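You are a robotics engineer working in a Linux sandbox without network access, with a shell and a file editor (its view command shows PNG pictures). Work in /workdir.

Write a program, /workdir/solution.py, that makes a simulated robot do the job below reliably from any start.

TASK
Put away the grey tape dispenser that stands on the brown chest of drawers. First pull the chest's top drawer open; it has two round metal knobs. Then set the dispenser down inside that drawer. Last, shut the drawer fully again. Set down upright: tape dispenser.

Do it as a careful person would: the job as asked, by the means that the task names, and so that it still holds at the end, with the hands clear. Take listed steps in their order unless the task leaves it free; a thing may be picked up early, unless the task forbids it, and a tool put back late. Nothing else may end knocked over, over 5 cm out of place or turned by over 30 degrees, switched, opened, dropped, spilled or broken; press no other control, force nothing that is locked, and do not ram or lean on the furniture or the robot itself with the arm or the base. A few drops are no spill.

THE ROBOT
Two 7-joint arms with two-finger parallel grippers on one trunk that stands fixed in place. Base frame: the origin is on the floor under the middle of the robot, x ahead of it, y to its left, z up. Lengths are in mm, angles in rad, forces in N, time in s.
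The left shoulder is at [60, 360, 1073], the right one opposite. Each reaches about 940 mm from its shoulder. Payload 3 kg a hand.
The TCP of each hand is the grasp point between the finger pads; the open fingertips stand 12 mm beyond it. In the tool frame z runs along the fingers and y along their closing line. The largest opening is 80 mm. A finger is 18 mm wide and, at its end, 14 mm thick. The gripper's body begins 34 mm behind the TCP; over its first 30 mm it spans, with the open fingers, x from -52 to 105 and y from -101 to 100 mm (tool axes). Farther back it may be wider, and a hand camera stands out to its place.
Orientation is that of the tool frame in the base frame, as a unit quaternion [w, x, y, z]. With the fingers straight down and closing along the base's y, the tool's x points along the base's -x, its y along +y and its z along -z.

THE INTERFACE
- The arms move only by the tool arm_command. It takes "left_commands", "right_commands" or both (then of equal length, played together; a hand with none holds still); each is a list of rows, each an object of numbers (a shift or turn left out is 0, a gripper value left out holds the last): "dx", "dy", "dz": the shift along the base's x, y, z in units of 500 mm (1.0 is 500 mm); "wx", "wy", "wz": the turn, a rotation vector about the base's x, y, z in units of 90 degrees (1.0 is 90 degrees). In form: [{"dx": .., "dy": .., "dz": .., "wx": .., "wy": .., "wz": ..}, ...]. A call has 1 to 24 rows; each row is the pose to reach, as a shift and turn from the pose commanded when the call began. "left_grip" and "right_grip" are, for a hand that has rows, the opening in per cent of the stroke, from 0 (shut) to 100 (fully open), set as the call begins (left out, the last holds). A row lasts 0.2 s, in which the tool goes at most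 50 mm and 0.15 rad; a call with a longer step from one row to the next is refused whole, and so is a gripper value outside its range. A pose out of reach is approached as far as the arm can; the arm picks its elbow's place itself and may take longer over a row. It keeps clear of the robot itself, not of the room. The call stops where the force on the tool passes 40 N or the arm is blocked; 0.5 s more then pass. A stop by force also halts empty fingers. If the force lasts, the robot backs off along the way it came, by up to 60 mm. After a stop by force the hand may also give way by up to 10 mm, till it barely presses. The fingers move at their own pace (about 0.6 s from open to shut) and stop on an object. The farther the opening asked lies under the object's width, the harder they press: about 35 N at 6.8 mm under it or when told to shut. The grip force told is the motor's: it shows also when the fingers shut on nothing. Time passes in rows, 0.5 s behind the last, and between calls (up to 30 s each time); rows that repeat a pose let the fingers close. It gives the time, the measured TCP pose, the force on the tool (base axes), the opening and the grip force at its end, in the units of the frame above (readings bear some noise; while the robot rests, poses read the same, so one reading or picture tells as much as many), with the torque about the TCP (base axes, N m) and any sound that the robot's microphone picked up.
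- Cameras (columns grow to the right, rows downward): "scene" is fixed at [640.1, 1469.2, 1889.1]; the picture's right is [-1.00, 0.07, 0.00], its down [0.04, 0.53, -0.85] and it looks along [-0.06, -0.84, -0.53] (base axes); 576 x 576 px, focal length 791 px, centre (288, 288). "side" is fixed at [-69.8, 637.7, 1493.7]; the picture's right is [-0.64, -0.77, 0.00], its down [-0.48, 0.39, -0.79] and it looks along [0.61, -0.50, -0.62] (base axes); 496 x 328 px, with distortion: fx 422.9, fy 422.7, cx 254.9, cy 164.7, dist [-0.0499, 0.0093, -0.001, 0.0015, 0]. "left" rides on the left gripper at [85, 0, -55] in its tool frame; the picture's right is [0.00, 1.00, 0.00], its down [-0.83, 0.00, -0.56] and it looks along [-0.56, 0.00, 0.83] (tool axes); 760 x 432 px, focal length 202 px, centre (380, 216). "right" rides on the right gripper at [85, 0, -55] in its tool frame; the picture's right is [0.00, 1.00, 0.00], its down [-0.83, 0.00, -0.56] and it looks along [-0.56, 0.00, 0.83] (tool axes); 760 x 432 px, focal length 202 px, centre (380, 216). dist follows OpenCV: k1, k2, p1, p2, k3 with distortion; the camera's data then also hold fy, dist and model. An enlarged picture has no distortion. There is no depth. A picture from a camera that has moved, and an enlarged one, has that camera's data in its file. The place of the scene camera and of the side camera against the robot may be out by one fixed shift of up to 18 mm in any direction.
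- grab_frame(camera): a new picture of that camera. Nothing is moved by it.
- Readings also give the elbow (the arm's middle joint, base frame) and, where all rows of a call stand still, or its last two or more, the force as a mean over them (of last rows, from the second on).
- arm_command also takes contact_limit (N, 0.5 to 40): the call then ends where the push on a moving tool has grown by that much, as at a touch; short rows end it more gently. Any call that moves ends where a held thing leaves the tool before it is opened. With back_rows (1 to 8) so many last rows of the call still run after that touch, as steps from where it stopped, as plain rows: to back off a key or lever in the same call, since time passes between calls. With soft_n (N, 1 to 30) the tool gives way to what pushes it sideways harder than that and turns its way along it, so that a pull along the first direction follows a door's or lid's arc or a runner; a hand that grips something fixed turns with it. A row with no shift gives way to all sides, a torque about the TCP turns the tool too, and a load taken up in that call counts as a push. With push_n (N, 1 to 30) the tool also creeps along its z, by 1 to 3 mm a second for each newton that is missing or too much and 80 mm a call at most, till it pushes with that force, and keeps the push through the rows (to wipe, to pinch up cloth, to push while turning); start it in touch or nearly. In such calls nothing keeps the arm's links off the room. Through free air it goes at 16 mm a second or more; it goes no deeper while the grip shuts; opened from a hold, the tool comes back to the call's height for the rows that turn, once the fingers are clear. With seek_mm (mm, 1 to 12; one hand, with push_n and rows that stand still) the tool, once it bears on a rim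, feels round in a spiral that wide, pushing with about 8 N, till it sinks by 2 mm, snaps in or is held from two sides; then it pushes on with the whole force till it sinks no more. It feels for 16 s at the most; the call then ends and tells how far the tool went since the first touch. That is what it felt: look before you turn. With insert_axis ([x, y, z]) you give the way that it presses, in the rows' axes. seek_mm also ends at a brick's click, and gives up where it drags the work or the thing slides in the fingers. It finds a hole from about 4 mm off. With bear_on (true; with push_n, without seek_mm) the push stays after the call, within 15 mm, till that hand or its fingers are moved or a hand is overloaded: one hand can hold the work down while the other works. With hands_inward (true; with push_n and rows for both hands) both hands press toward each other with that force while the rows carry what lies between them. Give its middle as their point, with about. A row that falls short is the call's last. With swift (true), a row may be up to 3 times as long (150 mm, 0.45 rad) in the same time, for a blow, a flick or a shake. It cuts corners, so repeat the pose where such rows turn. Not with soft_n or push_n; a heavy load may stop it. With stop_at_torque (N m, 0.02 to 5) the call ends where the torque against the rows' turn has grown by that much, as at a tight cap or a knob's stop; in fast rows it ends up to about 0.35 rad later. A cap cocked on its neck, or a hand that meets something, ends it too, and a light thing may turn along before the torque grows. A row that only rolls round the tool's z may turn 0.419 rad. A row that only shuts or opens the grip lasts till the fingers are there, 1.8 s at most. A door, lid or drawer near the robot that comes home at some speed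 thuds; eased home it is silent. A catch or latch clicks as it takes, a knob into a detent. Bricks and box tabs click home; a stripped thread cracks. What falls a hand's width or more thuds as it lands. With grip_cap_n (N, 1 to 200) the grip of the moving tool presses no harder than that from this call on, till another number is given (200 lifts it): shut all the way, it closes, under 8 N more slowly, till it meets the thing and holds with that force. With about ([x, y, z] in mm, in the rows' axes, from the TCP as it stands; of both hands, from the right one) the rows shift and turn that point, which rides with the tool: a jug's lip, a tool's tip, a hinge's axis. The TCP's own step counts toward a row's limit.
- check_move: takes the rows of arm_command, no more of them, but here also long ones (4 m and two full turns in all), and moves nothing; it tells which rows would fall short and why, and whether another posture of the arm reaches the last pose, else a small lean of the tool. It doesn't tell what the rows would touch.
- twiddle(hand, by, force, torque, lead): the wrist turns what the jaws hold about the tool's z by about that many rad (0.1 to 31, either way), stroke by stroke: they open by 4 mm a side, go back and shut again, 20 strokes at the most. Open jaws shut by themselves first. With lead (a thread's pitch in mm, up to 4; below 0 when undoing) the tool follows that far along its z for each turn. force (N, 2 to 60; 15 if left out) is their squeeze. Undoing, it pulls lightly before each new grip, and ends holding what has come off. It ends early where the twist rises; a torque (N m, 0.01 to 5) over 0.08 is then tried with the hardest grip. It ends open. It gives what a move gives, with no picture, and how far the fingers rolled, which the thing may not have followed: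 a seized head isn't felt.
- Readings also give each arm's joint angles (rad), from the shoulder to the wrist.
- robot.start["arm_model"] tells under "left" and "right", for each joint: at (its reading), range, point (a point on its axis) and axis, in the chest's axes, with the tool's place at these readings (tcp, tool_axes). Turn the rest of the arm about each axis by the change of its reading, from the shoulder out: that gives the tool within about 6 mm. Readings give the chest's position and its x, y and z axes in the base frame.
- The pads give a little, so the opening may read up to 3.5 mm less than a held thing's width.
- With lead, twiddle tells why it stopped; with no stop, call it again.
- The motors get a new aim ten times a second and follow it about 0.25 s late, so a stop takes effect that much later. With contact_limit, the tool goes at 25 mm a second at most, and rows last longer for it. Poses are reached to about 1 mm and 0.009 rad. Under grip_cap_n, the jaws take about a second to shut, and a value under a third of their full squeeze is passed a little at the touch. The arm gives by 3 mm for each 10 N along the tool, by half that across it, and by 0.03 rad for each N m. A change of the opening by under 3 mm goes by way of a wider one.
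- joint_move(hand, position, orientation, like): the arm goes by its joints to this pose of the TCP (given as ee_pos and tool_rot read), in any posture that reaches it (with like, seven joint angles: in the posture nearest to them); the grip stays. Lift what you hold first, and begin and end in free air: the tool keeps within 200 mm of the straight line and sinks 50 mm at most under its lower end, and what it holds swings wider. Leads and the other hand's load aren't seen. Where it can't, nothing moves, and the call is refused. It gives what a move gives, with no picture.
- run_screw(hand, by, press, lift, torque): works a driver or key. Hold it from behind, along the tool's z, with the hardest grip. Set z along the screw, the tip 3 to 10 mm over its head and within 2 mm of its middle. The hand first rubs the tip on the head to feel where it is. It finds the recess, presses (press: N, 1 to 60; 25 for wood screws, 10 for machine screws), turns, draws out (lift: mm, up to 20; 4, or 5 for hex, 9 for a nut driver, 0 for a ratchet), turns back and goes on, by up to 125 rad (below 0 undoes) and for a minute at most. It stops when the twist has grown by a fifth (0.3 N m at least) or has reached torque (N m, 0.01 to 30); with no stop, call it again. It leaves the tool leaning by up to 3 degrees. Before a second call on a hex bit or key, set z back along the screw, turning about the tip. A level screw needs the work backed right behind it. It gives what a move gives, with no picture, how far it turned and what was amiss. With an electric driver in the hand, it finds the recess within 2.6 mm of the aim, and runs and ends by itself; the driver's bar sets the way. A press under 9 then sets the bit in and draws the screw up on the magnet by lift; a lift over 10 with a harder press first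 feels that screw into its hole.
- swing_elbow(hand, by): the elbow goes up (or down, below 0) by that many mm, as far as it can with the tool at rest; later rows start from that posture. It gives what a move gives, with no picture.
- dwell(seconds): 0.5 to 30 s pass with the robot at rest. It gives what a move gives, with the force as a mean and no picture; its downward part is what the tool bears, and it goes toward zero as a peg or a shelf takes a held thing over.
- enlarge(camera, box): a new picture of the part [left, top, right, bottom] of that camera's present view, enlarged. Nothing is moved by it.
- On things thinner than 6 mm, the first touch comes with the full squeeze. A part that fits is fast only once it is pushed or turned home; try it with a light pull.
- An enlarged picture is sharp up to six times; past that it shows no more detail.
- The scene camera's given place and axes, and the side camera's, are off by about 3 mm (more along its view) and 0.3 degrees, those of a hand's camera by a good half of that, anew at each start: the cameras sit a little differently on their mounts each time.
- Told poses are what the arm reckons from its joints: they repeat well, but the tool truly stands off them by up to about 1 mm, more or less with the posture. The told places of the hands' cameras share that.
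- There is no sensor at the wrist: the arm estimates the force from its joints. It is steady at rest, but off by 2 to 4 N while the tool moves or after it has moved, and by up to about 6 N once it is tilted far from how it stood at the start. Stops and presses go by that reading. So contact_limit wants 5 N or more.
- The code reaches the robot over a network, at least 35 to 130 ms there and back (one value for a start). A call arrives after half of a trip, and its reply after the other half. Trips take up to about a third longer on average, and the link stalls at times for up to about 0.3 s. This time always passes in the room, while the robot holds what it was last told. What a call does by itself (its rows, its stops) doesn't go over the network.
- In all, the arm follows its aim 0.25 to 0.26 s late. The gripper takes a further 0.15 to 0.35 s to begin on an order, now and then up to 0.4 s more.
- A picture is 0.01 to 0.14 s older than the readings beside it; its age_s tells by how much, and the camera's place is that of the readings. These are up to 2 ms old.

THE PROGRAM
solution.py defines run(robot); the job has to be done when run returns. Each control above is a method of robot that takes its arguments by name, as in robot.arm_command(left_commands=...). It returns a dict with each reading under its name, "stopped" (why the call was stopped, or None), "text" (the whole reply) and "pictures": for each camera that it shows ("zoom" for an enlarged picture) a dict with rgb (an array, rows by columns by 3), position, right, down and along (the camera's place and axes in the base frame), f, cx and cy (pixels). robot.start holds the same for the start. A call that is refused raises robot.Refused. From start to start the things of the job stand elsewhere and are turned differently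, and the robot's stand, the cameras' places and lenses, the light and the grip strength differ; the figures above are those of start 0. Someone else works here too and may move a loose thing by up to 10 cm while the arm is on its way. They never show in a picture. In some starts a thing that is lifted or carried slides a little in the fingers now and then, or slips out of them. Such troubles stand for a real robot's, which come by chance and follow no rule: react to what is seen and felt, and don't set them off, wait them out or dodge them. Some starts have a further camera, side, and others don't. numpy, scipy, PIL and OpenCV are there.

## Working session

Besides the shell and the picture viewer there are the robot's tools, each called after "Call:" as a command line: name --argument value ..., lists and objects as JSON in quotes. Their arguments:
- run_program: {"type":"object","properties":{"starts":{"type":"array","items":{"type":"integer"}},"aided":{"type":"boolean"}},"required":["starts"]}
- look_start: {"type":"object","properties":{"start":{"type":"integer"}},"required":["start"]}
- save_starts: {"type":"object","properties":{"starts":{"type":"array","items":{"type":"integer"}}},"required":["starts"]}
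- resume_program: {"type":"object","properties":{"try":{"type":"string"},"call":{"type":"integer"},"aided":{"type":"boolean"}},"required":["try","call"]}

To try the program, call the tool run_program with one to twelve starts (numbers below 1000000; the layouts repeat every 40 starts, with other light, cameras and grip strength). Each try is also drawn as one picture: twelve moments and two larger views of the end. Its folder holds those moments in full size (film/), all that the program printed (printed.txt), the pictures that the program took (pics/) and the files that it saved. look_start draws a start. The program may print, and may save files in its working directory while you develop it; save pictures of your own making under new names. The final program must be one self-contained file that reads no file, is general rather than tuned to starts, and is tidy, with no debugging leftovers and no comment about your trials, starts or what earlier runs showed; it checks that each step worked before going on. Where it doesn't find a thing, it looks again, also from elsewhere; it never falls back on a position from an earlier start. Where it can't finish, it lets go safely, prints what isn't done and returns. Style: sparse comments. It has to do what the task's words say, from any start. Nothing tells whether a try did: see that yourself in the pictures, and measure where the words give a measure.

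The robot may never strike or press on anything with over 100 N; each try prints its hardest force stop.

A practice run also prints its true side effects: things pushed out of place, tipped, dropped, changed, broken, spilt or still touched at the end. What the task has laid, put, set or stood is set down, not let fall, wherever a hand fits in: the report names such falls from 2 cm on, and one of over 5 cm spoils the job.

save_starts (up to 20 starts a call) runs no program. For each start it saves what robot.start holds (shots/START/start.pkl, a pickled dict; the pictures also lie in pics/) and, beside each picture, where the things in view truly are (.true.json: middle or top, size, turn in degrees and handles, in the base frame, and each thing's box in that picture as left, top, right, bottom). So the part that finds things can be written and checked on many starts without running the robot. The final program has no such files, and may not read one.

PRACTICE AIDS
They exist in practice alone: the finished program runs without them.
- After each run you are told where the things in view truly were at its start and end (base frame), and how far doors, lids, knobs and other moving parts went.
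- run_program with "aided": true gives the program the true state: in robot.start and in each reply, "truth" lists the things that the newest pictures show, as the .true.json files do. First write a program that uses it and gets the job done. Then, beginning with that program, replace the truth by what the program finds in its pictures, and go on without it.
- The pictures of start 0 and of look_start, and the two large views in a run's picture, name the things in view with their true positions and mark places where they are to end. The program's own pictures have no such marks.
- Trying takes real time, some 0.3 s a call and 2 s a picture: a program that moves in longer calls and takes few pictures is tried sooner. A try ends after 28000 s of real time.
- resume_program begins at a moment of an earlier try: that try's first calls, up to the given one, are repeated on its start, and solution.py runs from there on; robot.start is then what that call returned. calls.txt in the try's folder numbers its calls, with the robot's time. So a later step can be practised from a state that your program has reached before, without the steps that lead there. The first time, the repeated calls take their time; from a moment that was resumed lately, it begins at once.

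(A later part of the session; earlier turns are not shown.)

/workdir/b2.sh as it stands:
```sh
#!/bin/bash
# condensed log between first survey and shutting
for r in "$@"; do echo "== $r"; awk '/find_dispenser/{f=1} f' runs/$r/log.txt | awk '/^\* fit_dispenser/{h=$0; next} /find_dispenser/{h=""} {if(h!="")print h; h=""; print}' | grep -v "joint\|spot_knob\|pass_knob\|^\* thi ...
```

Call:
run_program --starts '[14,16,17,19,21,25,28,29]' --aided true

```text
start 14: the program ran to its end; ended at 146 s after 77 calls; force stops 0; side effects: none; picture: runs/026_start14/film.png
truly, at the start (base frame, mm): top supply chest drawer middle [705.0, -550.0, 749.0], slid to 0.0 (shut 0.0, open 343.0); tape dispenser middle [729.0, -502.0, 916.0], turned -87.0 degrees; mug middle [697.0, -336.0, 927.0], turned -160.0 degrees
truly, at the end (base frame, mm): top supply chest drawer middle [705.0, -550.0, 749.0], slid to -0.0 (shut 0.0, open 343.0); tape dispenser middle [713.0, -621.0, 751.0], turned -75.0 degrees; folded cleaning cloth middle [777.0, -820.0, 890.0], turned -90.0 degrees
truly, parts that move: top supply chest drawer slides from 0 (shut) to 343 (open) mm: 0 at the start, 0 to 299.8 on the way, -0 at the end; second supply chest drawer slides from 0 (shut) to 343 (open) mm: 0 at the start, 0 to 0 on the way, 0 at the end; hole punch lever turns from 0 (shut) to 16 (open) degrees: -0 at the start, -0 to -0 on the way, -0 at the end
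The dispenser stands in the top drawer, and the drawer is shut.

start 16: the program ran to its end; ended at 151 s after 77 calls; force stops 0; side effects: none; picture: runs/026_start16/film.png
truly, at the start (base frame, mm): top supply chest drawer middle [852.0, 4.0, 749.0], slid to 0.0 (shut 0.0, open 343.0); tape dispenser middle [787.0, -23.0, 916.0], turned -16.0 degrees; mug middle [596.0, 248.0, 927.0], turned -115.0 degrees; hole punch lever middle [811.0, 278.0, 938.0], turned to -0.0 degrees (shut 0.0, open 16.0); hole punch middle [803.0, 286.0, 899.0], turned 45.0 degrees
truly, at the end (base frame, mm): top supply chest drawer middle [852.0, 4.0, 749.0], slid to 0.0 (shut 0.0, open 343.0); tape dispenser middle [853.0, 5.0, 751.0], turned -74.0 degrees; folded cleaning cloth middle [1094.0, -136.0, 890.0], turned -45.0 degrees
truly, parts that move: top supply chest drawer slides from 0 (shut) to 343 (open) mm: 0 at the start, 0 to 299.8 on the way, 0 at the end; hole punch lever turns from 0 (shut) to 16 (open) degrees: -0 at the start, -0 to -0 on the way, -0 at the end; second supply chest drawer slides from 0 (shut) to 343 (open) mm: 0 at the start, 0 to 0 on the way, 0 at the end
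The dispenser stands in the top drawer, and the drawer is shut.

start 17: the program ran to its end; ended at 165 s after 85 calls; force stops 0; side effects: none; picture: runs/026_start17/film.png
truly, at the start (base frame, mm): top supply chest drawer middle [805.0, -250.0, 749.0], slid to 0.0 (shut 0.0, open 343.0); tape dispenser middle [823.0, -165.0, 916.0], turned -62.0 degrees; folded cleaning cloth middle [877.0, -520.0, 890.0], turned -90.0 degrees
truly, at the end (base frame, mm): top supply chest drawer middle [805.0, -250.0, 749.0], slid to 0.0 (shut 0.0, open 343.0); tape dispenser middle [840.0, -182.0, 751.0], turned -60.0 degrees; mug middle [843.0, 70.0, 927.0], turned -160.0 degrees; hole punch lever middle [1016.0, -60.0, 938.0], turned to -0.0 degrees (shut 0.0, open 16.0)
truly, parts that move: top supply chest drawer slides from 0 (shut) to 343 (open) mm: 0 at the start, 0 to 300.3 on the way, 0 at the end; hole punch lever turns from 0 (shut) to 16 (open) degrees: -0 at the start, -0 to -0 on the way, -0 at the end; second supply chest drawer slides from 0 (shut) to 343 (open) mm: 0 at the start, 0 to 0 on the way, 0 at the end
The dispenser stands in the top drawer, and the drawer is shut.

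start 19: the program ran to its end; ended at 137 s after 77 calls; force stops 0; side effects: none; picture: runs/026_start19/film.png
truly, at the start (base frame, mm): top supply chest drawer middle [650.0, 605.0, 749.0], slid to 0.0 (shut 0.0, open 343.0); tape dispenser middle [638.0, 521.0, 916.0], turned 152.0 degrees; mug middle [330.0, 567.0, 927.0], turned -70.0 degrees; hole punch lever middle [460.0, 740.0, 938.0], turned to -0.0 degrees (shut 0.0, open 16.0); hole punch middle [450.0, 740.0, 899.0], turned 90.0 degrees
truly, at the end (base frame, mm): top supply chest drawer middle [650.0, 605.0, 749.0], slid to -0.0 (shut 0.0, open 343.0); tape dispenser middle [722.0, 614.0, 751.0], turned 150.0 degrees; mug middle [330.0, 567.0, 927.0], turned -70.0 degrees; hole punch lever middle [460.0, 740.0, 938.0], turned to -0.0 degrees (shut 0.0, open 16.0); hole punch middle [450.0, 740.0, 899.0], turned 90.0 degrees
truly, parts that move: top supply chest drawer slides from 0 (shut) to 343 (open) mm: 0 at the start, 0 to 300.5 on the way, -0 at the end; hole punch lever turns from 0 (shut) to 16 (open) degrees: -0 at the start, -0 to -0 on the way, -0 at the end; second supply chest drawer slides from 0 (shut) to 343 (open) mm: 0 at the start, 0 to 0 on the way, 0 at the end
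The dispenser stands in the top drawer, and the drawer is shut.

start 21: the program ran to its end; ended at 144 s after 79 calls; force stops 0; side effects: none; picture: runs/026_start21/film.png
truly, at the start (base frame, mm): top supply chest drawer middle [650.0, 605.0, 749.0], slid to 0.0 (shut 0.0, open 343.0); tape dispenser middle [580.0, 573.0, 916.0], turned 76.0 degrees; mug middle [411.0, 597.0, 927.0], turned -70.0 degrees; hole punch lever middle [541.0, 770.0, 938.0], turned to -0.0 degrees (shut 0.0, open 16.0); hole punch middle [531.0, 770.0, 899.0], turned 90.0 degrees
truly, at the end (base frame, mm): top supply chest drawer middle [650.0, 605.0, 749.0], slid to 0.0 (shut 0.0, open 343.0); tape dispenser middle [719.0, 627.0, 751.0], turned 75.0 degrees; mug middle [411.0, 597.0, 927.0], turned -70.0 degrees; hole punch lever middle [541.0, 770.0, 938.0], turned to -0.0 degrees (shut 0.0, open 16.0); hole punch middle [531.0, 770.0, 899.0], turned 90.0 degrees
truly, parts that move: top supply chest drawer slides from 0 (shut) to 343 (open) mm: 0 at the start, 0 to 300.3 on the way, 0 at the end; hole punch lever turns from 0 (shut) to 16 (open) degrees: -0 at the start, -0 to -0 on the way, -0 at the end; second supply chest drawer slides from 0 (shut) to 343 (open) mm: 0 at the start, 0 to 0 on the way, 0 at the end
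The dispenser stands in the top drawer, and the drawer is shut.

start 25: the program ran to its end; ended at 164 s after 83 calls; force stops 0; side effects: none; picture: runs/026_start25/film.png
truly, at the start (base frame, mm): top supply chest drawer middle [852.0, 4.0, 749.0], slid to 0.0 (shut 0.0, open 343.0); tape dispenser middle [900.0, -11.0, 916.0], turned 174.0 degrees; mug middle [569.0, 172.0, 927.0], turned -115.0 degrees; hole punch lever middle [783.0, 202.0, 938.0], turned to -0.0 degrees (shut 0.0, open 16.0); hole punch middle [776.0, 210.0, 899.0], turned 45.0 degrees
truly, at the end (base frame, mm): top supply chest drawer middle [852.0, 4.0, 749.0], slid to -0.0 (shut 0.0, open 343.0); tape dispenser middle [941.0, -10.0, 751.0], turned 166.0 degrees; folded cleaning cloth middle [1094.0, -137.0, 890.0], turned -45.0 degrees; pencil middle [747.0, -24.0, 726.0], turned -47.0 degrees; pencil middle [735.0, -34.0, 719.0], turned -48.0 degrees; pencil middle [747.0, -25.0, 719.0], turned -47.0 degrees
truly, parts that move: top supply chest drawer slides from 0 (shut) to 343 (open) mm: 0 at the start, 0 to 299.8 on the way, -0 at the end; hole punch lever turns from 0 (shut) to 16 (open) degrees: -0 at the start, -0 to -0 on the way, -0 at the end; second supply chest drawer slides from 0 (shut) to 343 (open) mm: 0 at the start, 0 to 0 on the way, 0 at the end
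The dispenser stands in the top drawer, and the drawer is shut.

start 28: the program ran to its end; ended at 217 s after 106 calls; force stops 0; side effects: none; picture: runs/026_start28/film.png
truly, at the start (base frame, mm): top supply chest drawer middle [888.0, -32.0, 749.0], slid to 0.0 (shut 0.0, open 343.0); tape dispenser middle [807.0, -96.0, 916.0], turned 113.0 degrees; mug middle [701.0, 143.0, 927.0], turned -115.0 degrees
truly, at the end (base frame, mm): top supply chest drawer middle [888.0, -32.0, 749.0], slid to 0.0 (shut 0.0, open 343.0); tape dispenser middle [925.0, 3.0, 751.0], turned 91.0 degrees; mug middle [701.0, 143.0, 927.0], turned -115.0 degrees; hole punch lever middle [915.0, 173.0, 938.0], turned to -0.0 degrees (shut 0.0, open 16.0); hole punch middle [908.0, 181.0, 899.0], turned 45.0 degrees
truly, parts that move: top supply chest drawer slides from 0 (shut) to 343 (open) mm: 0 at the start, 0 to 301.1 on the way, 0 at the end; hole punch lever turns from 0 (shut) to 16 (open) degrees: -0 at the start, -0 to -0 on the way, -0 at the end; second supply chest drawer slides from 0 (shut) to 343 (open) mm: 0 at the start, 0 to 0 on the way, 0 at the end
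Trying again: the dispenser is not where it should be
The dispenser stands in the top drawer, and the drawer is shut.

start 29: the program ran to its end; ended at 149 s after 78 calls; force stops 0; side effects: none; picture: runs/026_start29/film.png
truly, at the start (base frame, mm): top supply chest drawer middle [705.0, -50.0, 749.0], slid to 0.0 (shut 0.0, open 343.0); tape dispenser middle [743.0, -115.0, 916.0], turned -66.0 degrees; mug middle [697.0, 189.0, 927.0], turned -160.0 degrees; folded cleaning cloth middle [777.0, -320.0, 890.0], turned -90.0 degrees; hole punch lever middle [870.0, 58.0, 938.0], turned to -0.0 degrees (shut 0.0, open 16.0)
truly, at the end (base frame, mm): top supply chest drawer middle [705.0, -50.0, 749.0], slid to 0.0 (shut 0.0, open 343.0); tape dispenser middle [720.0, 22.0, 751.0], turned -60.0 degrees; mug middle [697.0, 189.0, 927.0], turned -160.0 degrees; hole punch lever middle [870.0, 58.0, 938.0], turned to -0.0 degrees (shut 0.0, open 16.0); hole punch middle [870.0, 68.0, 899.0], turned 0.0 degrees
truly, parts that move: top supply chest drawer slides from 0 (shut) to 343 (open) mm: 0 at the start, 0 to 280.2 on the way, 0 at the end; hole punch lever turns from 0 (shut) to 16 (open) degrees: -0 at the start, -0 to -0 on the way, -0 at the end; second supply chest drawer slides from 0 (shut) to 343 (open) mm: 0 at the start, 0 to 0 on the way, 0 at the end
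The dispenser stands in the top drawer, and the drawer is shut.
```

Call:
run_program --starts '[30,31,33,34,36,37,38,39]' --aided true

```text
start 30: the program ran to its end; ended at 145 s after 80 calls; force stops 0; side effects: none; picture: runs/027_start30/film.png
truly, at the start (base frame, mm): top supply chest drawer middle [705.0, -50.0, 749.0], slid to 0.0 (shut 0.0, open 343.0); tape dispenser middle [836.0, -152.0, 916.0], turned -161.0 degrees; mug middle [729.0, 270.0, 927.0], turned -160.0 degrees; folded cleaning cloth middle [777.0, -320.0, 890.0], turned -90.0 degrees; hole punch lever middle [902.0, 140.0, 938.0], turned to -0.0 degrees (shut 0.0, open 16.0); hole punch middle [902.0, 150.0, 899.0], turned 0.0 degrees
truly, at the end (base frame, mm): top supply chest drawer middle [705.0, -50.0, 749.0], slid to -0.0 (shut 0.0, open 343.0); tape dispenser middle [725.0, 89.0, 751.0], turned 135.0 degrees; mug middle [729.0, 270.0, 927.0], turned -160.0 degrees; hole punch lever middle [902.0, 140.0, 938.0], turned to -0.0 degrees (shut 0.0, open 16.0); hole punch middle [902.0, 150.0, 899.0], turned 0.0 degrees
truly, parts that move: top supply chest drawer slides from 0 (shut) to 343 (open) mm: 0 at the start, 0 to 259.5 on the way, -0 at the end; hole punch lever turns from 0 (shut) to 16 (open) degrees: -0 at the start, -0 to -0 on the way, -0 at the end; second supply chest drawer slides from 0 (shut) to 343 (open) mm: 0 at the start, 0 to 0 on the way, 0 at the end
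The dispenser stands in the top drawer, and the drawer is shut.

start 31: the program ran to its end; ended at 151 s after 82 calls; force stops 0; side effects: none; picture: runs/027_start31/film.png
truly, at the start (base frame, mm): top supply chest drawer middle [923.0, 4.0, 749.0], slid to 0.0 (shut 0.0, open 343.0); tape dispenser middle [860.0, 38.0, 916.0], turned 173.0 degrees; mug middle [736.0, 180.0, 927.0], turned -115.0 degrees; hole punch lever middle [950.0, 210.0, 938.0], turned to -0.0 degrees (shut 0.0, open 16.0); hole punch middle [943.0, 217.0, 899.0], turned 45.0 degrees
truly, at the end (base frame, mm): top supply chest drawer middle [923.0, 4.0, 749.0], slid to 0.0 (shut 0.0, open 343.0); tape dispenser middle [910.0, 87.0, 751.0], turned -180.0 degrees; mug middle [736.0, 180.0, 927.0], turned -115.0 degrees; pencil middle [818.0, -24.0, 726.0], turned -47.0 degrees; pencil middle [806.0, -34.0, 719.0], turned -48.0 degrees; marker pen middle [674.0, 126.0, 724.0], turned -41.0 degrees; pencil middle [818.0, -24.0, 719.0], turned -47.0 degrees; hole punch lever middle [950.0, 210.0, 938.0], turned to -0.0 degrees (shut 0.0, open 16.0); hole punch middle [943.0, 217.0, 899.0], turned 45.0 degrees
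truly, parts that move: top supply chest drawer slides from 0 (shut) to 343 (open) mm: 0 at the start, 0 to 299.5 on the way, 0 at the end; hole punch lever turns from 0 (shut) to 16 (open) degrees: -0 at the start, -0 to -0 on the way, -0 at the end; second supply chest drawer slides from 0 (shut) to 343 (open) mm: 0 at the start, 0 to 0 on the way, 0 at the end
The dispenser stands in the top drawer, and the drawer is shut.

start 33: the program ran to its end; ended at 151 s after 83 calls; force stops 0; side effects: none; picture: runs/027_start33/film.png
truly, at the start (base frame, mm): top supply chest drawer middle [755.0, -100.0, 749.0], slid to 0.0 (shut 0.0, open 343.0); tape dispenser middle [792.0, -173.0, 916.0], turned -107.0 degrees; mug middle [747.0, 118.0, 927.0], turned -160.0 degrees; hole punch lever middle [920.0, -12.0, 938.0], turned to -0.0 degrees (shut 0.0, open 16.0); hole punch middle [920.0, -2.0, 899.0], turned 0.0 degrees; folded cleaning cloth middle [827.0, -370.0, 890.0], turned -90.0 degrees
truly, at the end (base frame, mm): top supply chest drawer middle [755.0, -100.0, 749.0], slid to 0.0 (shut 0.0, open 343.0); tape dispenser middle [770.0, 110.0, 751.0], turned -104.0 degrees; mug middle [747.0, 118.0, 927.0], turned -160.0 degrees; hole punch lever middle [920.0, -12.0, 938.0], turned to -0.0 degrees (shut 0.0, open 16.0); hole punch middle [920.0, -2.0, 899.0], turned 0.0 degrees
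truly, parts that move: top supply chest drawer slides from 0 (shut) to 343 (open) mm: 0 at the start, 0 to 299.5 on the way, 0 at the end; hole punch lever turns from 0 (shut) to 16 (open) degrees: -0 at the start, -0 to -0 on the way, -0 at the end; second supply chest drawer slides from 0 (shut) to 343 (open) mm: 0 at the start, 0 to 0 on the way, 0 at the end
The dispenser stands in the top drawer, and the drawer is shut.

start 34: the program ran to its end; ended at 163 s after 92 calls; force stops 0; side effects: dispenser was dropped, not set down; picture: runs/027_start34/film.png
truly, at the start (base frame, mm): top supply chest drawer middle [705.0, -50.0, 749.0], slid to 0.0 (shut 0.0, open 343.0); tape dispenser middle [605.0, -132.0, 916.0], turned -169.0 degrees; mug middle [697.0, 239.0, 927.0], turned -160.0 degrees; folded cleaning cloth middle [777.0, -320.0, 890.0], turned -90.0 degrees; hole punch lever middle [870.0, 109.0, 938.0], turned to -0.0 degrees (shut 0.0, open 16.0); hole punch middle [870.0, 119.0, 899.0], turned 0.0 degrees
truly, at the end (base frame, mm): top supply chest drawer middle [705.0, -50.0, 749.0], slid to 0.0 (shut 0.0, open 343.0); tape dispenser middle [742.0, -314.0, 751.0], turned 18.0 degrees; mug middle [697.0, 239.0, 927.0], turned -160.0 degrees; marker pen middle [616.0, 212.0, 724.0], turned -86.0 degrees; pencil middle [611.0, 5.0, 726.0], turned -92.0 degrees; pencil middle [596.0, 6.0, 719.0], turned -92.0 degrees; pencil middle [611.0, 4.0, 719.0], turned -92.0 degrees; hole punch lever middle [870.0, 109.0, 938.0], turned to -0.0 degrees (shut 0.0, open 16.0); hole punch middle [870.0, 119.0, 899.0], turned 0.0 degrees
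truly, parts that move: top supply chest drawer slides from 0 (shut) to 343 (open) mm: 0 at the start, 0 to 259.6 on the way, 0 at the end; hole punch lever turns from 0 (shut) to 16 (open) degrees: -0 at the start, -0 to -0 on the way, -0 at the end; second supply chest drawer slides from 0 (shut) to 343 (open) mm: 0 at the start, 0 to 0 on the way, 0 at the end
Trying again: the left hand stayed 42 mm from its goal (stopped in row 13 (left hand): the held thing left the
The dispenser slipped into the drawer; it is left standing where it came to rest.
The dispenser stands in the top drawer, and the drawer is shut.

start 36: the program ran to its end; ended at 161 s after 85 calls; force stops 0; side effects: none; picture: runs/027_start36/film.png
truly, at the start (base frame, mm): top supply chest drawer middle [852.0, 75.0, 749.0], slid to 0.0 (shut 0.0, open 343.0); tape dispenser middle [825.0, 42.0, 916.0], turned 23.0 degrees; mug middle [688.0, 227.0, 927.0], turned -115.0 degrees; hole punch lever middle [903.0, 257.0, 938.0], turned to -0.0 degrees (shut 0.0, open 16.0); hole punch middle [895.0, 264.0, 899.0], turned 45.0 degrees
truly, at the end (base frame, mm): top supply chest drawer middle [852.0, 75.0, 749.0], slid to 0.0 (shut 0.0, open 343.0); tape dispenser middle [784.0, 199.0, 751.0], turned 30.0 degrees; folded cleaning cloth middle [1094.0, -66.0, 890.0], turned -45.0 degrees; pencil middle [747.0, 47.0, 726.0], turned -47.0 degrees; pencil middle [735.0, 37.0, 719.0], turned -48.0 degrees; pencil middle [747.0, 46.0, 719.0], turned -47.0 degrees
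truly, parts that move: top supply chest drawer slides from 0 (shut) to 343 (open) mm: 0 at the start, 0 to 299.9 on the way, 0 at the end; hole punch lever turns from 0 (shut) to 16 (open) degrees: -0 at the start, -0 to -0 on the way, -0 at the end; second supply chest drawer slides from 0 (shut) to 343 (open) mm: 0 at the start, 0 to 0 on the way, 0 at the end
The dispenser stands in the top drawer, and the drawer is shut.

start 37: the program ran to its end; ended at 166 s after 85 calls; force stops 0; side effects: none; picture: runs/027_start37/film.png
truly, at the start (base frame, mm): top supply chest drawer middle [888.0, 39.0, 749.0], slid to 0.0 (shut 0.0, open 343.0); tape dispenser middle [853.0, -40.0, 916.0], turned -167.0 degrees; mug middle [745.0, 170.0, 927.0], turned -115.0 degrees; hole punch lever middle [960.0, 200.0, 938.0], turned to -0.0 degrees (shut 0.0, open 16.0); hole punch middle [953.0, 207.0, 899.0], turned 45.0 degrees
truly, at the end (base frame, mm): top supply chest drawer middle [888.0, 39.0, 749.0], slid to -0.0 (shut 0.0, open 343.0); tape dispenser middle [838.0, 88.0, 751.0], turned 120.0 degrees; mug middle [745.0, 170.0, 927.0], turned -115.0 degrees; hole punch lever middle [960.0, 200.0, 938.0], turned to -0.0 degrees (shut 0.0, open 16.0); hole punch middle [953.0, 207.0, 899.0], turned 45.0 degrees
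truly, parts that move: top supply chest drawer slides from 0 (shut) to 343 (open) mm: 0 at the start, 0 to 300 on the way, -0 at the end; hole punch lever turns from 0 (shut) to 16 (open) degrees: -0 at the start, -0 to -0 on the way, -0 at the end; second supply chest drawer slides from 0 (shut) to 343 (open) mm: 0 at the start, 0 to 0 on the way, 0 at the end
The dispenser stands in the top drawer, and the drawer is shut.

start 38: the program ran to its end; ended at 149 s after 79 calls; force stops 0; side effects: none; picture: runs/027_start38/film.png
truly, at the start (base frame, mm): top supply chest drawer middle [923.0, 4.0, 749.0], slid to 0.0 (shut 0.0, open 343.0); tape dispenser middle [878.0, -75.0, 916.0], turned 168.0 degrees; mug middle [667.0, 200.0, 927.0], turned -115.0 degrees; hole punch lever middle [882.0, 231.0, 938.0], turned to -0.0 degrees (shut 0.0, open 16.0); hole punch middle [875.0, 238.0, 899.0], turned 45.0 degrees
truly, at the end (base frame, mm): top supply chest drawer middle [923.0, 4.0, 749.0], slid to -0.0 (shut 0.0, open 343.0); tape dispenser middle [957.0, -66.0, 751.0], turned 105.0 degrees; mug middle [667.0, 200.0, 927.0], turned -115.0 degrees; hole punch lever middle [882.0, 231.0, 938.0], turned to -0.0 degrees (shut 0.0, open 16.0); hole punch middle [875.0, 238.0, 899.0], turned 45.0 degrees
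truly, parts that move: top supply chest drawer slides from 0 (shut) to 343 (open) mm: 0 at the start, 0 to 300.5 on the way, -0 at the end; hole punch lever turns from 0 (shut) to 16 (open) degrees: -0 at the start, -0 to -0 on the way, -0 at the end; second supply chest drawer slides from 0 (shut) to 343 (open) mm: 0 at the start, 0 to 0 on the way, 0 at the end
The dispenser stands in the top drawer, and the drawer is shut.

start 39: the program ran to its end; ended at 144 s after 78 calls; force stops 0; side effects: none; picture: runs/027_start39/film.png
truly, at the start (base frame, mm): top supply chest drawer middle [852.0, 4.0, 749.0], slid to 0.0 (shut 0.0, open 343.0); tape dispenser middle [784.0, 39.0, 916.0], turned 73.0 degrees; mug middle [663.0, 181.0, 927.0], turned -115.0 degrees; hole punch lever middle [878.0, 211.0, 938.0], turned to -0.0 degrees (shut 0.0, open 16.0); hole punch middle [870.0, 218.0, 899.0], turned 45.0 degrees
truly, at the end (base frame, mm): top supply chest drawer middle [852.0, 4.0, 749.0], slid to -0.0 (shut 0.0, open 343.0); tape dispenser middle [922.0, -23.0, 751.0], turned 75.0 degrees; folded cleaning cloth middle [1094.0, -136.0, 890.0], turned -45.0 degrees
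truly, parts that move: top supply chest drawer slides from 0 (shut) to 343 (open) mm: 0 at the start, 0 to 299.7 on the way, -0 at the end; hole punch lever turns from 0 (shut) to 16 (open) degrees: -0 at the start, -0 to -0 on the way, -0 at the end; second supply chest drawer slides from 0 (shut) to 343 (open) mm: 0 at the start, 0 to 0 on the way, 0 at the end
The dispenser stands in the top drawer, and the drawer is shut.
```

```bash
cd /workdir && cat tv.py | head -30; ./b2.sh 026_start28 026_start17 026_start25 | grep -v "arm_c" | cut -c1-200
```

```text
from common import load, chest as tchest, loadpic
import time,sys
exec(open('src/a_model.py').read()+open('src/b_vision.py').read()+open('src/b2_vision.py').read()+open('src/c_plan.py').read())
def tool(s,h):
    w,x,y,z=s[h+'_tool_rot']; return Pose(s[h+'_ee_pos'],Rotation.from_quat([x,y,z,w]).as_matrix())
def sviews(s): return [View(s['pictures'][h],tool(s,h),s[h+'_opening']) for h in HANDS]

class TrueThings:
    def __init__(s,T,C): s.T,s.C=T,C
    def distance(s,at):
        d=np.full(at.shape[:-1],99.); T,C=s.T,s.C
        if 'mug' in T:
            mg=T['mug']; y=np.radians(mg['yaw']); e=np.array([np.cos(y),np.sin(y),0]); mc=np.array(mg['centre'])-19*e
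            d=np.minimum(d,np.minimum(post_distance(at,*C.local(mc)[:2],39,975),post_distance(at,*C.local(mc+60*e)[:2],15,965)))
        if 'hole punch' in T:
            pc=C.local(T['hole punch']['centre']); d=np.minimum(d,box_distance(at,(pc[0]-57,pc[1]-53,880),(pc[0]+57,pc[1]+53,958)))
        return d-MARG
MARG=3
def tdisp(T):
    tt=T['tape dispenser']; return Pose([*tt['centre'][:2],tt['foot_top_z'][0]],turn(UP,tt['yaw']))
== 026_start28
* find_dispenser (<[807.6 -92.7 880. ] 113.7>, 0.80) 1.1s
  62.6 view#10 right ([807.0, -96.0, 916.0], 113.0, 0, [880.0, 952.0])
* find_dispenser (<[807.7 -93.  880. ] 112.7>, 0.79) 1.8s
* carry_options (7, (7.26, right, Grip(lean=-15, x=16, z=40, flipped=False, roll=0), <[ 681.8 -238.7  715. ] 120.4>, 45)) 3.8s
  71.5 view#11 right ([807.0, -96.0, 916.0], 113.0, 0, [880.0, 952.0])
* fit_dispenser (<[807.  -92.7 880. ] 112.7>, 0.79) 0.1s
  74.3 view#12 right ([864.0, -125.0, 916.0], 114.0, 0, [880.0, 952.0])
* fit_dispenser (<[814.6 -90.8 880. ] 111.0>, 0.00) 0.2s
Trying again: the dispenser is not where it should be
  81.6 view#13 right ([864.0, -125.0, 916.0], 114.0, 0, [880.0, 952.0])
  84.5 view#14 right ([864.0, -125.0, 916.0], 114.0, 0, [880.0, 952.0])
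* find_dispenser (<[ 865.  -120.8  880. ] 113.9>, 0.80) 1.2s
  88.1 view#15 right ([864.0, -125.0, 916.0], 114.0, 0, [880.0, 952.0])
* find_dispenser (<[ 864.3 -122.1  880. ] 112.7>, 0.78) 1.7s
* carry_options () 0.1s
* slide_options (12, (12.32, right, Grip(lean=0, x=-65, z=35, flipped=False, roll=-15), <[768.1 -21.4 880. ] 77.7>)) 2.9s
  96.3 view#16 right ([864.0, -125.0, 916.0], 114.0, 0, [880.0, 952.0])
* fit_dispenser (<[ 863.9 -122.1  880. ] 114.3>, 0.84) 0.1s
  99.1 view#17 right ([864.0, -125.0, 916.0], 114.0, 0, [880.0, 952.0])
* fit_dispenser (<[ 864.3 -122.6  880. ] 113.5>, 0.88) 0.1s
  123.5 view#18 right ([768.0, -23.0, 916.0], 77.0, 0, [880.0, 952.0])
  126.4 view#19 right ([768.0, -23.0, 916.0], 77.0, 0, [880.0, 952.0])
* find_dispenser (<[769.6 -20.8 880. ] 78.2>, 0.82) 1.4s
  130.3 view#20 right ([768.0, -23.0, 916.0], 77.0, 0, [880.0, 952.0])
* find_dispenser (<[768.8 -21.  880. ] 77.5>, 0.74) 1.8s
* carry_options (8, (3.59, right, Grip(lean=15, x=8, z=36, flipped=False, roll=0), <[ 711.5 -208.6  715. ] 90.4>, 45)) 10.1s
  145.0 view#21 right ([768.0, -23.0, 916.0], 77.0, 0, [880.0, 952.0])
* fit_dispenser (<[768.9 -21.2 880. ] 77.1>, 0.81) 0.1s
  147.8 view#22 right ([768.0, -23.0, 916.0], 77.0, 0, [880.0, 952.0])
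* fit_dispenser (<[769.1 -21.8 880. ] 77.2>, 0.81) 0.1s
  174.4 view#23 right ([712.0, -210.0, 751.0], 91.0, 0, [715.0, 787.0])
* fit_dispenser (<[ 713.8 -207.4  715. ] 90.5>, 0.78) 0.1s
  177.7 view#24 right ([712.0, -210.0, 751.0], 91.0, 0, [715.0, 787.0])
  181.2 view#25 right ([712.0, -210.0, 751.0], 91.0, 0, [715.0, 787.0])
  183.8 view#26 right ([712.0, -210.0, 751.0], 91.0, 0, [715.0, 787.0])
     TEXT ['heard: click']
  211.1 view#27 right ([925.0, 3.0, 751.0], 91.0, 0, [715.0, 787.0])
  213.8 view#28 right ([925.0, 3.0, 751.0], 91.0, 0, [715.0, 787.0])
  217.0 view#29 right ([925.0, 3.0, 751.0], 91.0, 0, [715.0, 787.0])
The dispenser stands in the top drawer, and the drawer is shut.
== 026_start17
* find_dispenser (<[ 822.4 -162.7  880. ] -62.3>, 0.76) 1.2s
  70.9 view#10 right ([823.0, -165.0, 916.0], -62.0, 0, [880.0, 952.0])
* find_dispenser (<[ 822.2 -162.9  880. ] -62.6>, 0.78) 1.9s
* carry_options (8, (5.36, right, Grip(lean=25, x=10, z=39, flipped=True, roll=0), <[ 539.  -180.4  715. ] -60.2>, 45)) 9.0s
  85.5 view#11 right ([823.0, -165.0, 916.0], -62.0, 0, [880.0, 952.0])
* fit_dispenser (<[ 821.6 -165.2  880. ] -62.3>, 0.85) 0.1s
  88.3 view#12 right ([823.0, -165.0, 916.0], -62.0, 0, [880.0, 952.0])
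* fit_dispenser (<[ 821.4 -165.2  880. ] -62.3>, 0.85) 0.1s
  117.0 view#13 right ([540.0, -182.0, 751.0], -60.0, 0, [715.0, 787.0])
* fit_dispenser (<[ 538. -182.  715.] -59.7>, 0.77) 0.0s
  125.1 view#14 left ([540.0, -182.0, 751.0], -60.0, 0, [715.0, 787.0])
  128.5 view#15 left ([540.0, -182.0, 751.0], -60.0, 0, [715.0, 787.0])
  130.8 view#16 left ([540.0, -182.0, 751.0], -60.0, 0, [715.0, 787.0])
     TEXT ['heard: click']
  159.8 view#17 left ([840.0, -182.0, 751.0], -60.0, 0, [715.0, 787.0])
  162.1 view#18 left ([840.0, -182.0, 751.0], -60.0, 0, [715.0, 787.0])
  165.2 view#19 left ([840.0, -182.0, 751.0], -60.0, 0, [715.0, 787.0])
The dispenser stands in the top drawer, and the drawer is shut.
== 026_start25
* find_dispenser (<[900.5  -7.8 880. ] 175.6>, 0.70) 1.3s
  65.2 view#10 right ([900.0, -11.0, 916.0], 174.0, 0, [880.0, 952.0])
* find_dispenser (<[902.5  -9.7 880. ] 174.6>, 0.73) 1.7s
* carry_options (8, (9.55, left, Grip(lean=-40, x=24, z=39, flipped=False, roll=0), <[ 727.  -220.7  715. ] 165.1>, 45)) 3.5s
  81.6 view#11 left ([900.0, -11.0, 916.0], 174.0, 0, [880.0, 952.0])
* fit_dispenser (<[899.9  -9.9 880. ] 174.3>, 0.80) 0.1s
  84.4 view#12 left ([900.0, -11.0, 916.0], 174.0, 0, [880.0, 952.0])
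* fit_dispenser (<[898.8  -9.4 880. ] 174.2>, 0.83) 0.2s
  113.0 view#13 left ([729.0, -222.0, 751.0], 166.0, 0, [715.0, 787.0])
* fit_dispenser (<[ 728.1 -221.1  715. ] 165.3>, 0.71) 0.0s
  124.2 view#14 right ([729.0, -222.0, 751.0], 166.0, 0, [715.0, 787.0])
  127.8 view#15 right ([729.0, -222.0, 751.0], 166.0, 0, [715.0, 787.0])
  130.1 view#16 right ([729.0, -222.0, 751.0], 166.0, 0, [715.0, 787.0])
     TEXT ['heard: click']
  157.7 view#17 right ([941.0, -10.0, 751.0], 166.0, 0, [715.0, 787.0])
  160.1 view#18 right ([941.0, -10.0, 751.0], 166.0, 0, [715.0, 787.0])
  163.3 view#19 right ([941.0, -10.0, 751.0], 166.0, 0, [715.0, 787.0])
The dispenser stands in the top drawer, and the drawer is shut.
```

```bash
cd /workdir && ./b2.sh 027_start34 | head -50 | cut -c1-200
```

```text
== 027_start34
* find_dispenser (<[ 604.2 -132.4  880. ] -169.1>, 0.77) 0.9s
  61.0 view#10 right ([605.0, -132.0, 916.0], -169.0, 0, [880.0, 952.0])
* find_dispenser (<[ 603.8 -132.4  880. ] -168.7>, 0.77) 1.5s
* carry_options (8, (2.73, left, Grip(lean=0, x=10, z=38, flipped=False, roll=0), <[ 435.  -191.8  715. ] -149.8>, 45)) 4.6s
  77.5 view#11 left ([605.0, -132.0, 916.0], -169.0, 0, [880.0, 952.0])
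* fit_dispenser (<[ 605.4 -131.2  880. ] -168.9>, 0.81) 0.1s
  80.4 arm_c l [ 595.4 -132.5  977.1] F [ 0.1 -0.3 -0.3] op 80.0 T0    
  80.4 view#12 left ([605.0, -132.0, 916.0], -169.0, 0, [880.0, 952.0])
* fit_dispenser (<[ 605.5 -130.9  880. ] -168.8>, 0.87) 0.1s
  84.6 arm_c l [ 595.8 -133.8  921.5] F [1.5 1.2 0.6] op 80.0 T0  {'contact_limit': 10}  
  86.6 arm_c l [ 595.8 -133.6  921.4] F [ 0.8 -1.4  1.3] op 58.0 T0  {'left_grip': 0}  
  87.9 arm_c l [ 595.8 -133.6  921.4] F [ 2.1  0.8 -1.2] op 58.0 T0  {'left_grip': 0}  
  89.3 arm_c l [ 595.5 -132.6  965.4] F [ 0.4  0.6 -7.9] op 58.0 T0    
  92.3 arm_c l [ 465.3 -182.3  966.3] F [-0.3  1.  -0.7] op 0.0 T0   stopped in row 13 (left hand): the held thing left the tool
     TEXT ['heard: thud', 'stopped in row 13 (left hand): the held thing left the tool
  93.7 arm_c l [ 466.9 -181.3  966.2] F [-0.5 -0.3 -0.4] op 80.0 T0  {'left_grip': 100}  
  95.3 arm_c l [ 466.7 -181.  1011.2] F [ 0.2  0.4 -1.6] op 80.0 T0    
  96.7 arm_c l [ 436.4 -141.2 1060.2] F [ 1.1 -2.7 -1.5] op 80.0 T0    
Trying again: the left hand stayed 42 mm from its goal (stopped in row 13 (left hand): the held thing left the tool
  102.9 view#13 left ([482.0, -314.0, 751.0], 18.0, 0, [715.0, 787.0])
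  107.0 view#14 left ([482.0, -314.0, 751.0], 18.0, 0, [715.0, 787.0])
* find_dispenser (<[ 482.5 -312.5  715. ] 17.8>, 0.71) 1.1s
  111.8 view#15 left ([482.0, -314.0, 751.0], 18.0, 0, [715.0, 787.0])
* find_dispenser (<[ 482.5 -312.9  715. ] 17.5>, 0.71) 1.8s
* carry_options () 0.1s
The dispenser slipped into the drawer; it is left standing where it came to rest.
  124.8 view#16 right ([482.0, -314.0, 751.0], 18.0, 0, [715.0, 787.0])
  128.2 arm_c r [256.2 137.9 910.7] F [ 1.7 -1.8  2.6] op 79.5 T0    
  128.2 view#17 right ([482.0, -314.0, 751.0], 18.0, 0, [715.0, 787.0])
  131.2 arm_c r [257.8 138.4 818.8] F [ 1.6 -1.6  1. ] op 79.5 T0    
  131.2 view#18 right ([482.0, -314.0, 751.0], 18.0, 0, [715.0, 787.0])
  134.4 arm_c r [272.8 149.4 770.2] F [ 1.7 -0.9  1.1] op 79.5 T0  {'contact_limit': 12}  
  137.2 arm_c r [272.7 150.6 770.4] F [ 0.8  0.2 -0.4] op 33.8 T0  {'right_grip': 0}  
  138.0 arm_c r [272.7 150.6 770.4] F [ 0.5 -0.1  0.3] op 33.8 T0  {'right_grip': 0}  
  140.6 arm_c r [348.9 150.4 770.4] F [-13.3  -4.1   4.5] op 33.8 T0    
  143.4 arm_c r [441.8 150.3 770.5] F [-12.   -1.8   0.7] op 33.8 T0    
  146.0 arm_c r [526.1 150.6 770.3] F [-12.2  -2.3   2. ] op 33.8 T0    
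  146.8 arm_c r [527.7 150.5 770.2] F [-10.8  -0.7   1.3] op 33.8 T0    
  147.6 arm_c r [529.3 150.3 770.3] F [-11.6  -2.7   2.6] op 33.8 T0    
  148.4 arm_c r [530.6 150.4 770.4] F [-11.1  -2.5   1.7] op 33.8 T0    
  149.2 arm_c r [530.8 150.4 770.3] F [-10.8   1.7  -3. ] op 33.8 T0    
  150.0 arm_c r [532.8 150.4 770.3] F [-13.4  -3.1   2.4] op 33.8 T0    
     TEXT ['heard: click']
  150.8 arm_c r [532.9 150.4 770.3] F [-14.7  -2.2   1.8] op 33.8 T0    
  151.6 arm_c r [532.9 150.4 770.3] F [-17.5  -2.7   3.1] op 33.8 T0    
  152.4 arm_c r [533.1 150.4 770.2] F [-18.6  -0.5   1.3] op 33.8 T0    
  153.2 arm_c r [533.1 150.4 770.2] F [-7.   5.1 -1.7] op 33.8 T0    
  155.2 arm_c r [533.2 150.4 770.3] F [ 1.7 -0.5  0.2] op 79.6 T0  {'right_grip': 100}  
  156.9 arm_c r [524.5 133.6 820. ] F [ 2.  -1.1  1. ] op 79.6 T0    
```

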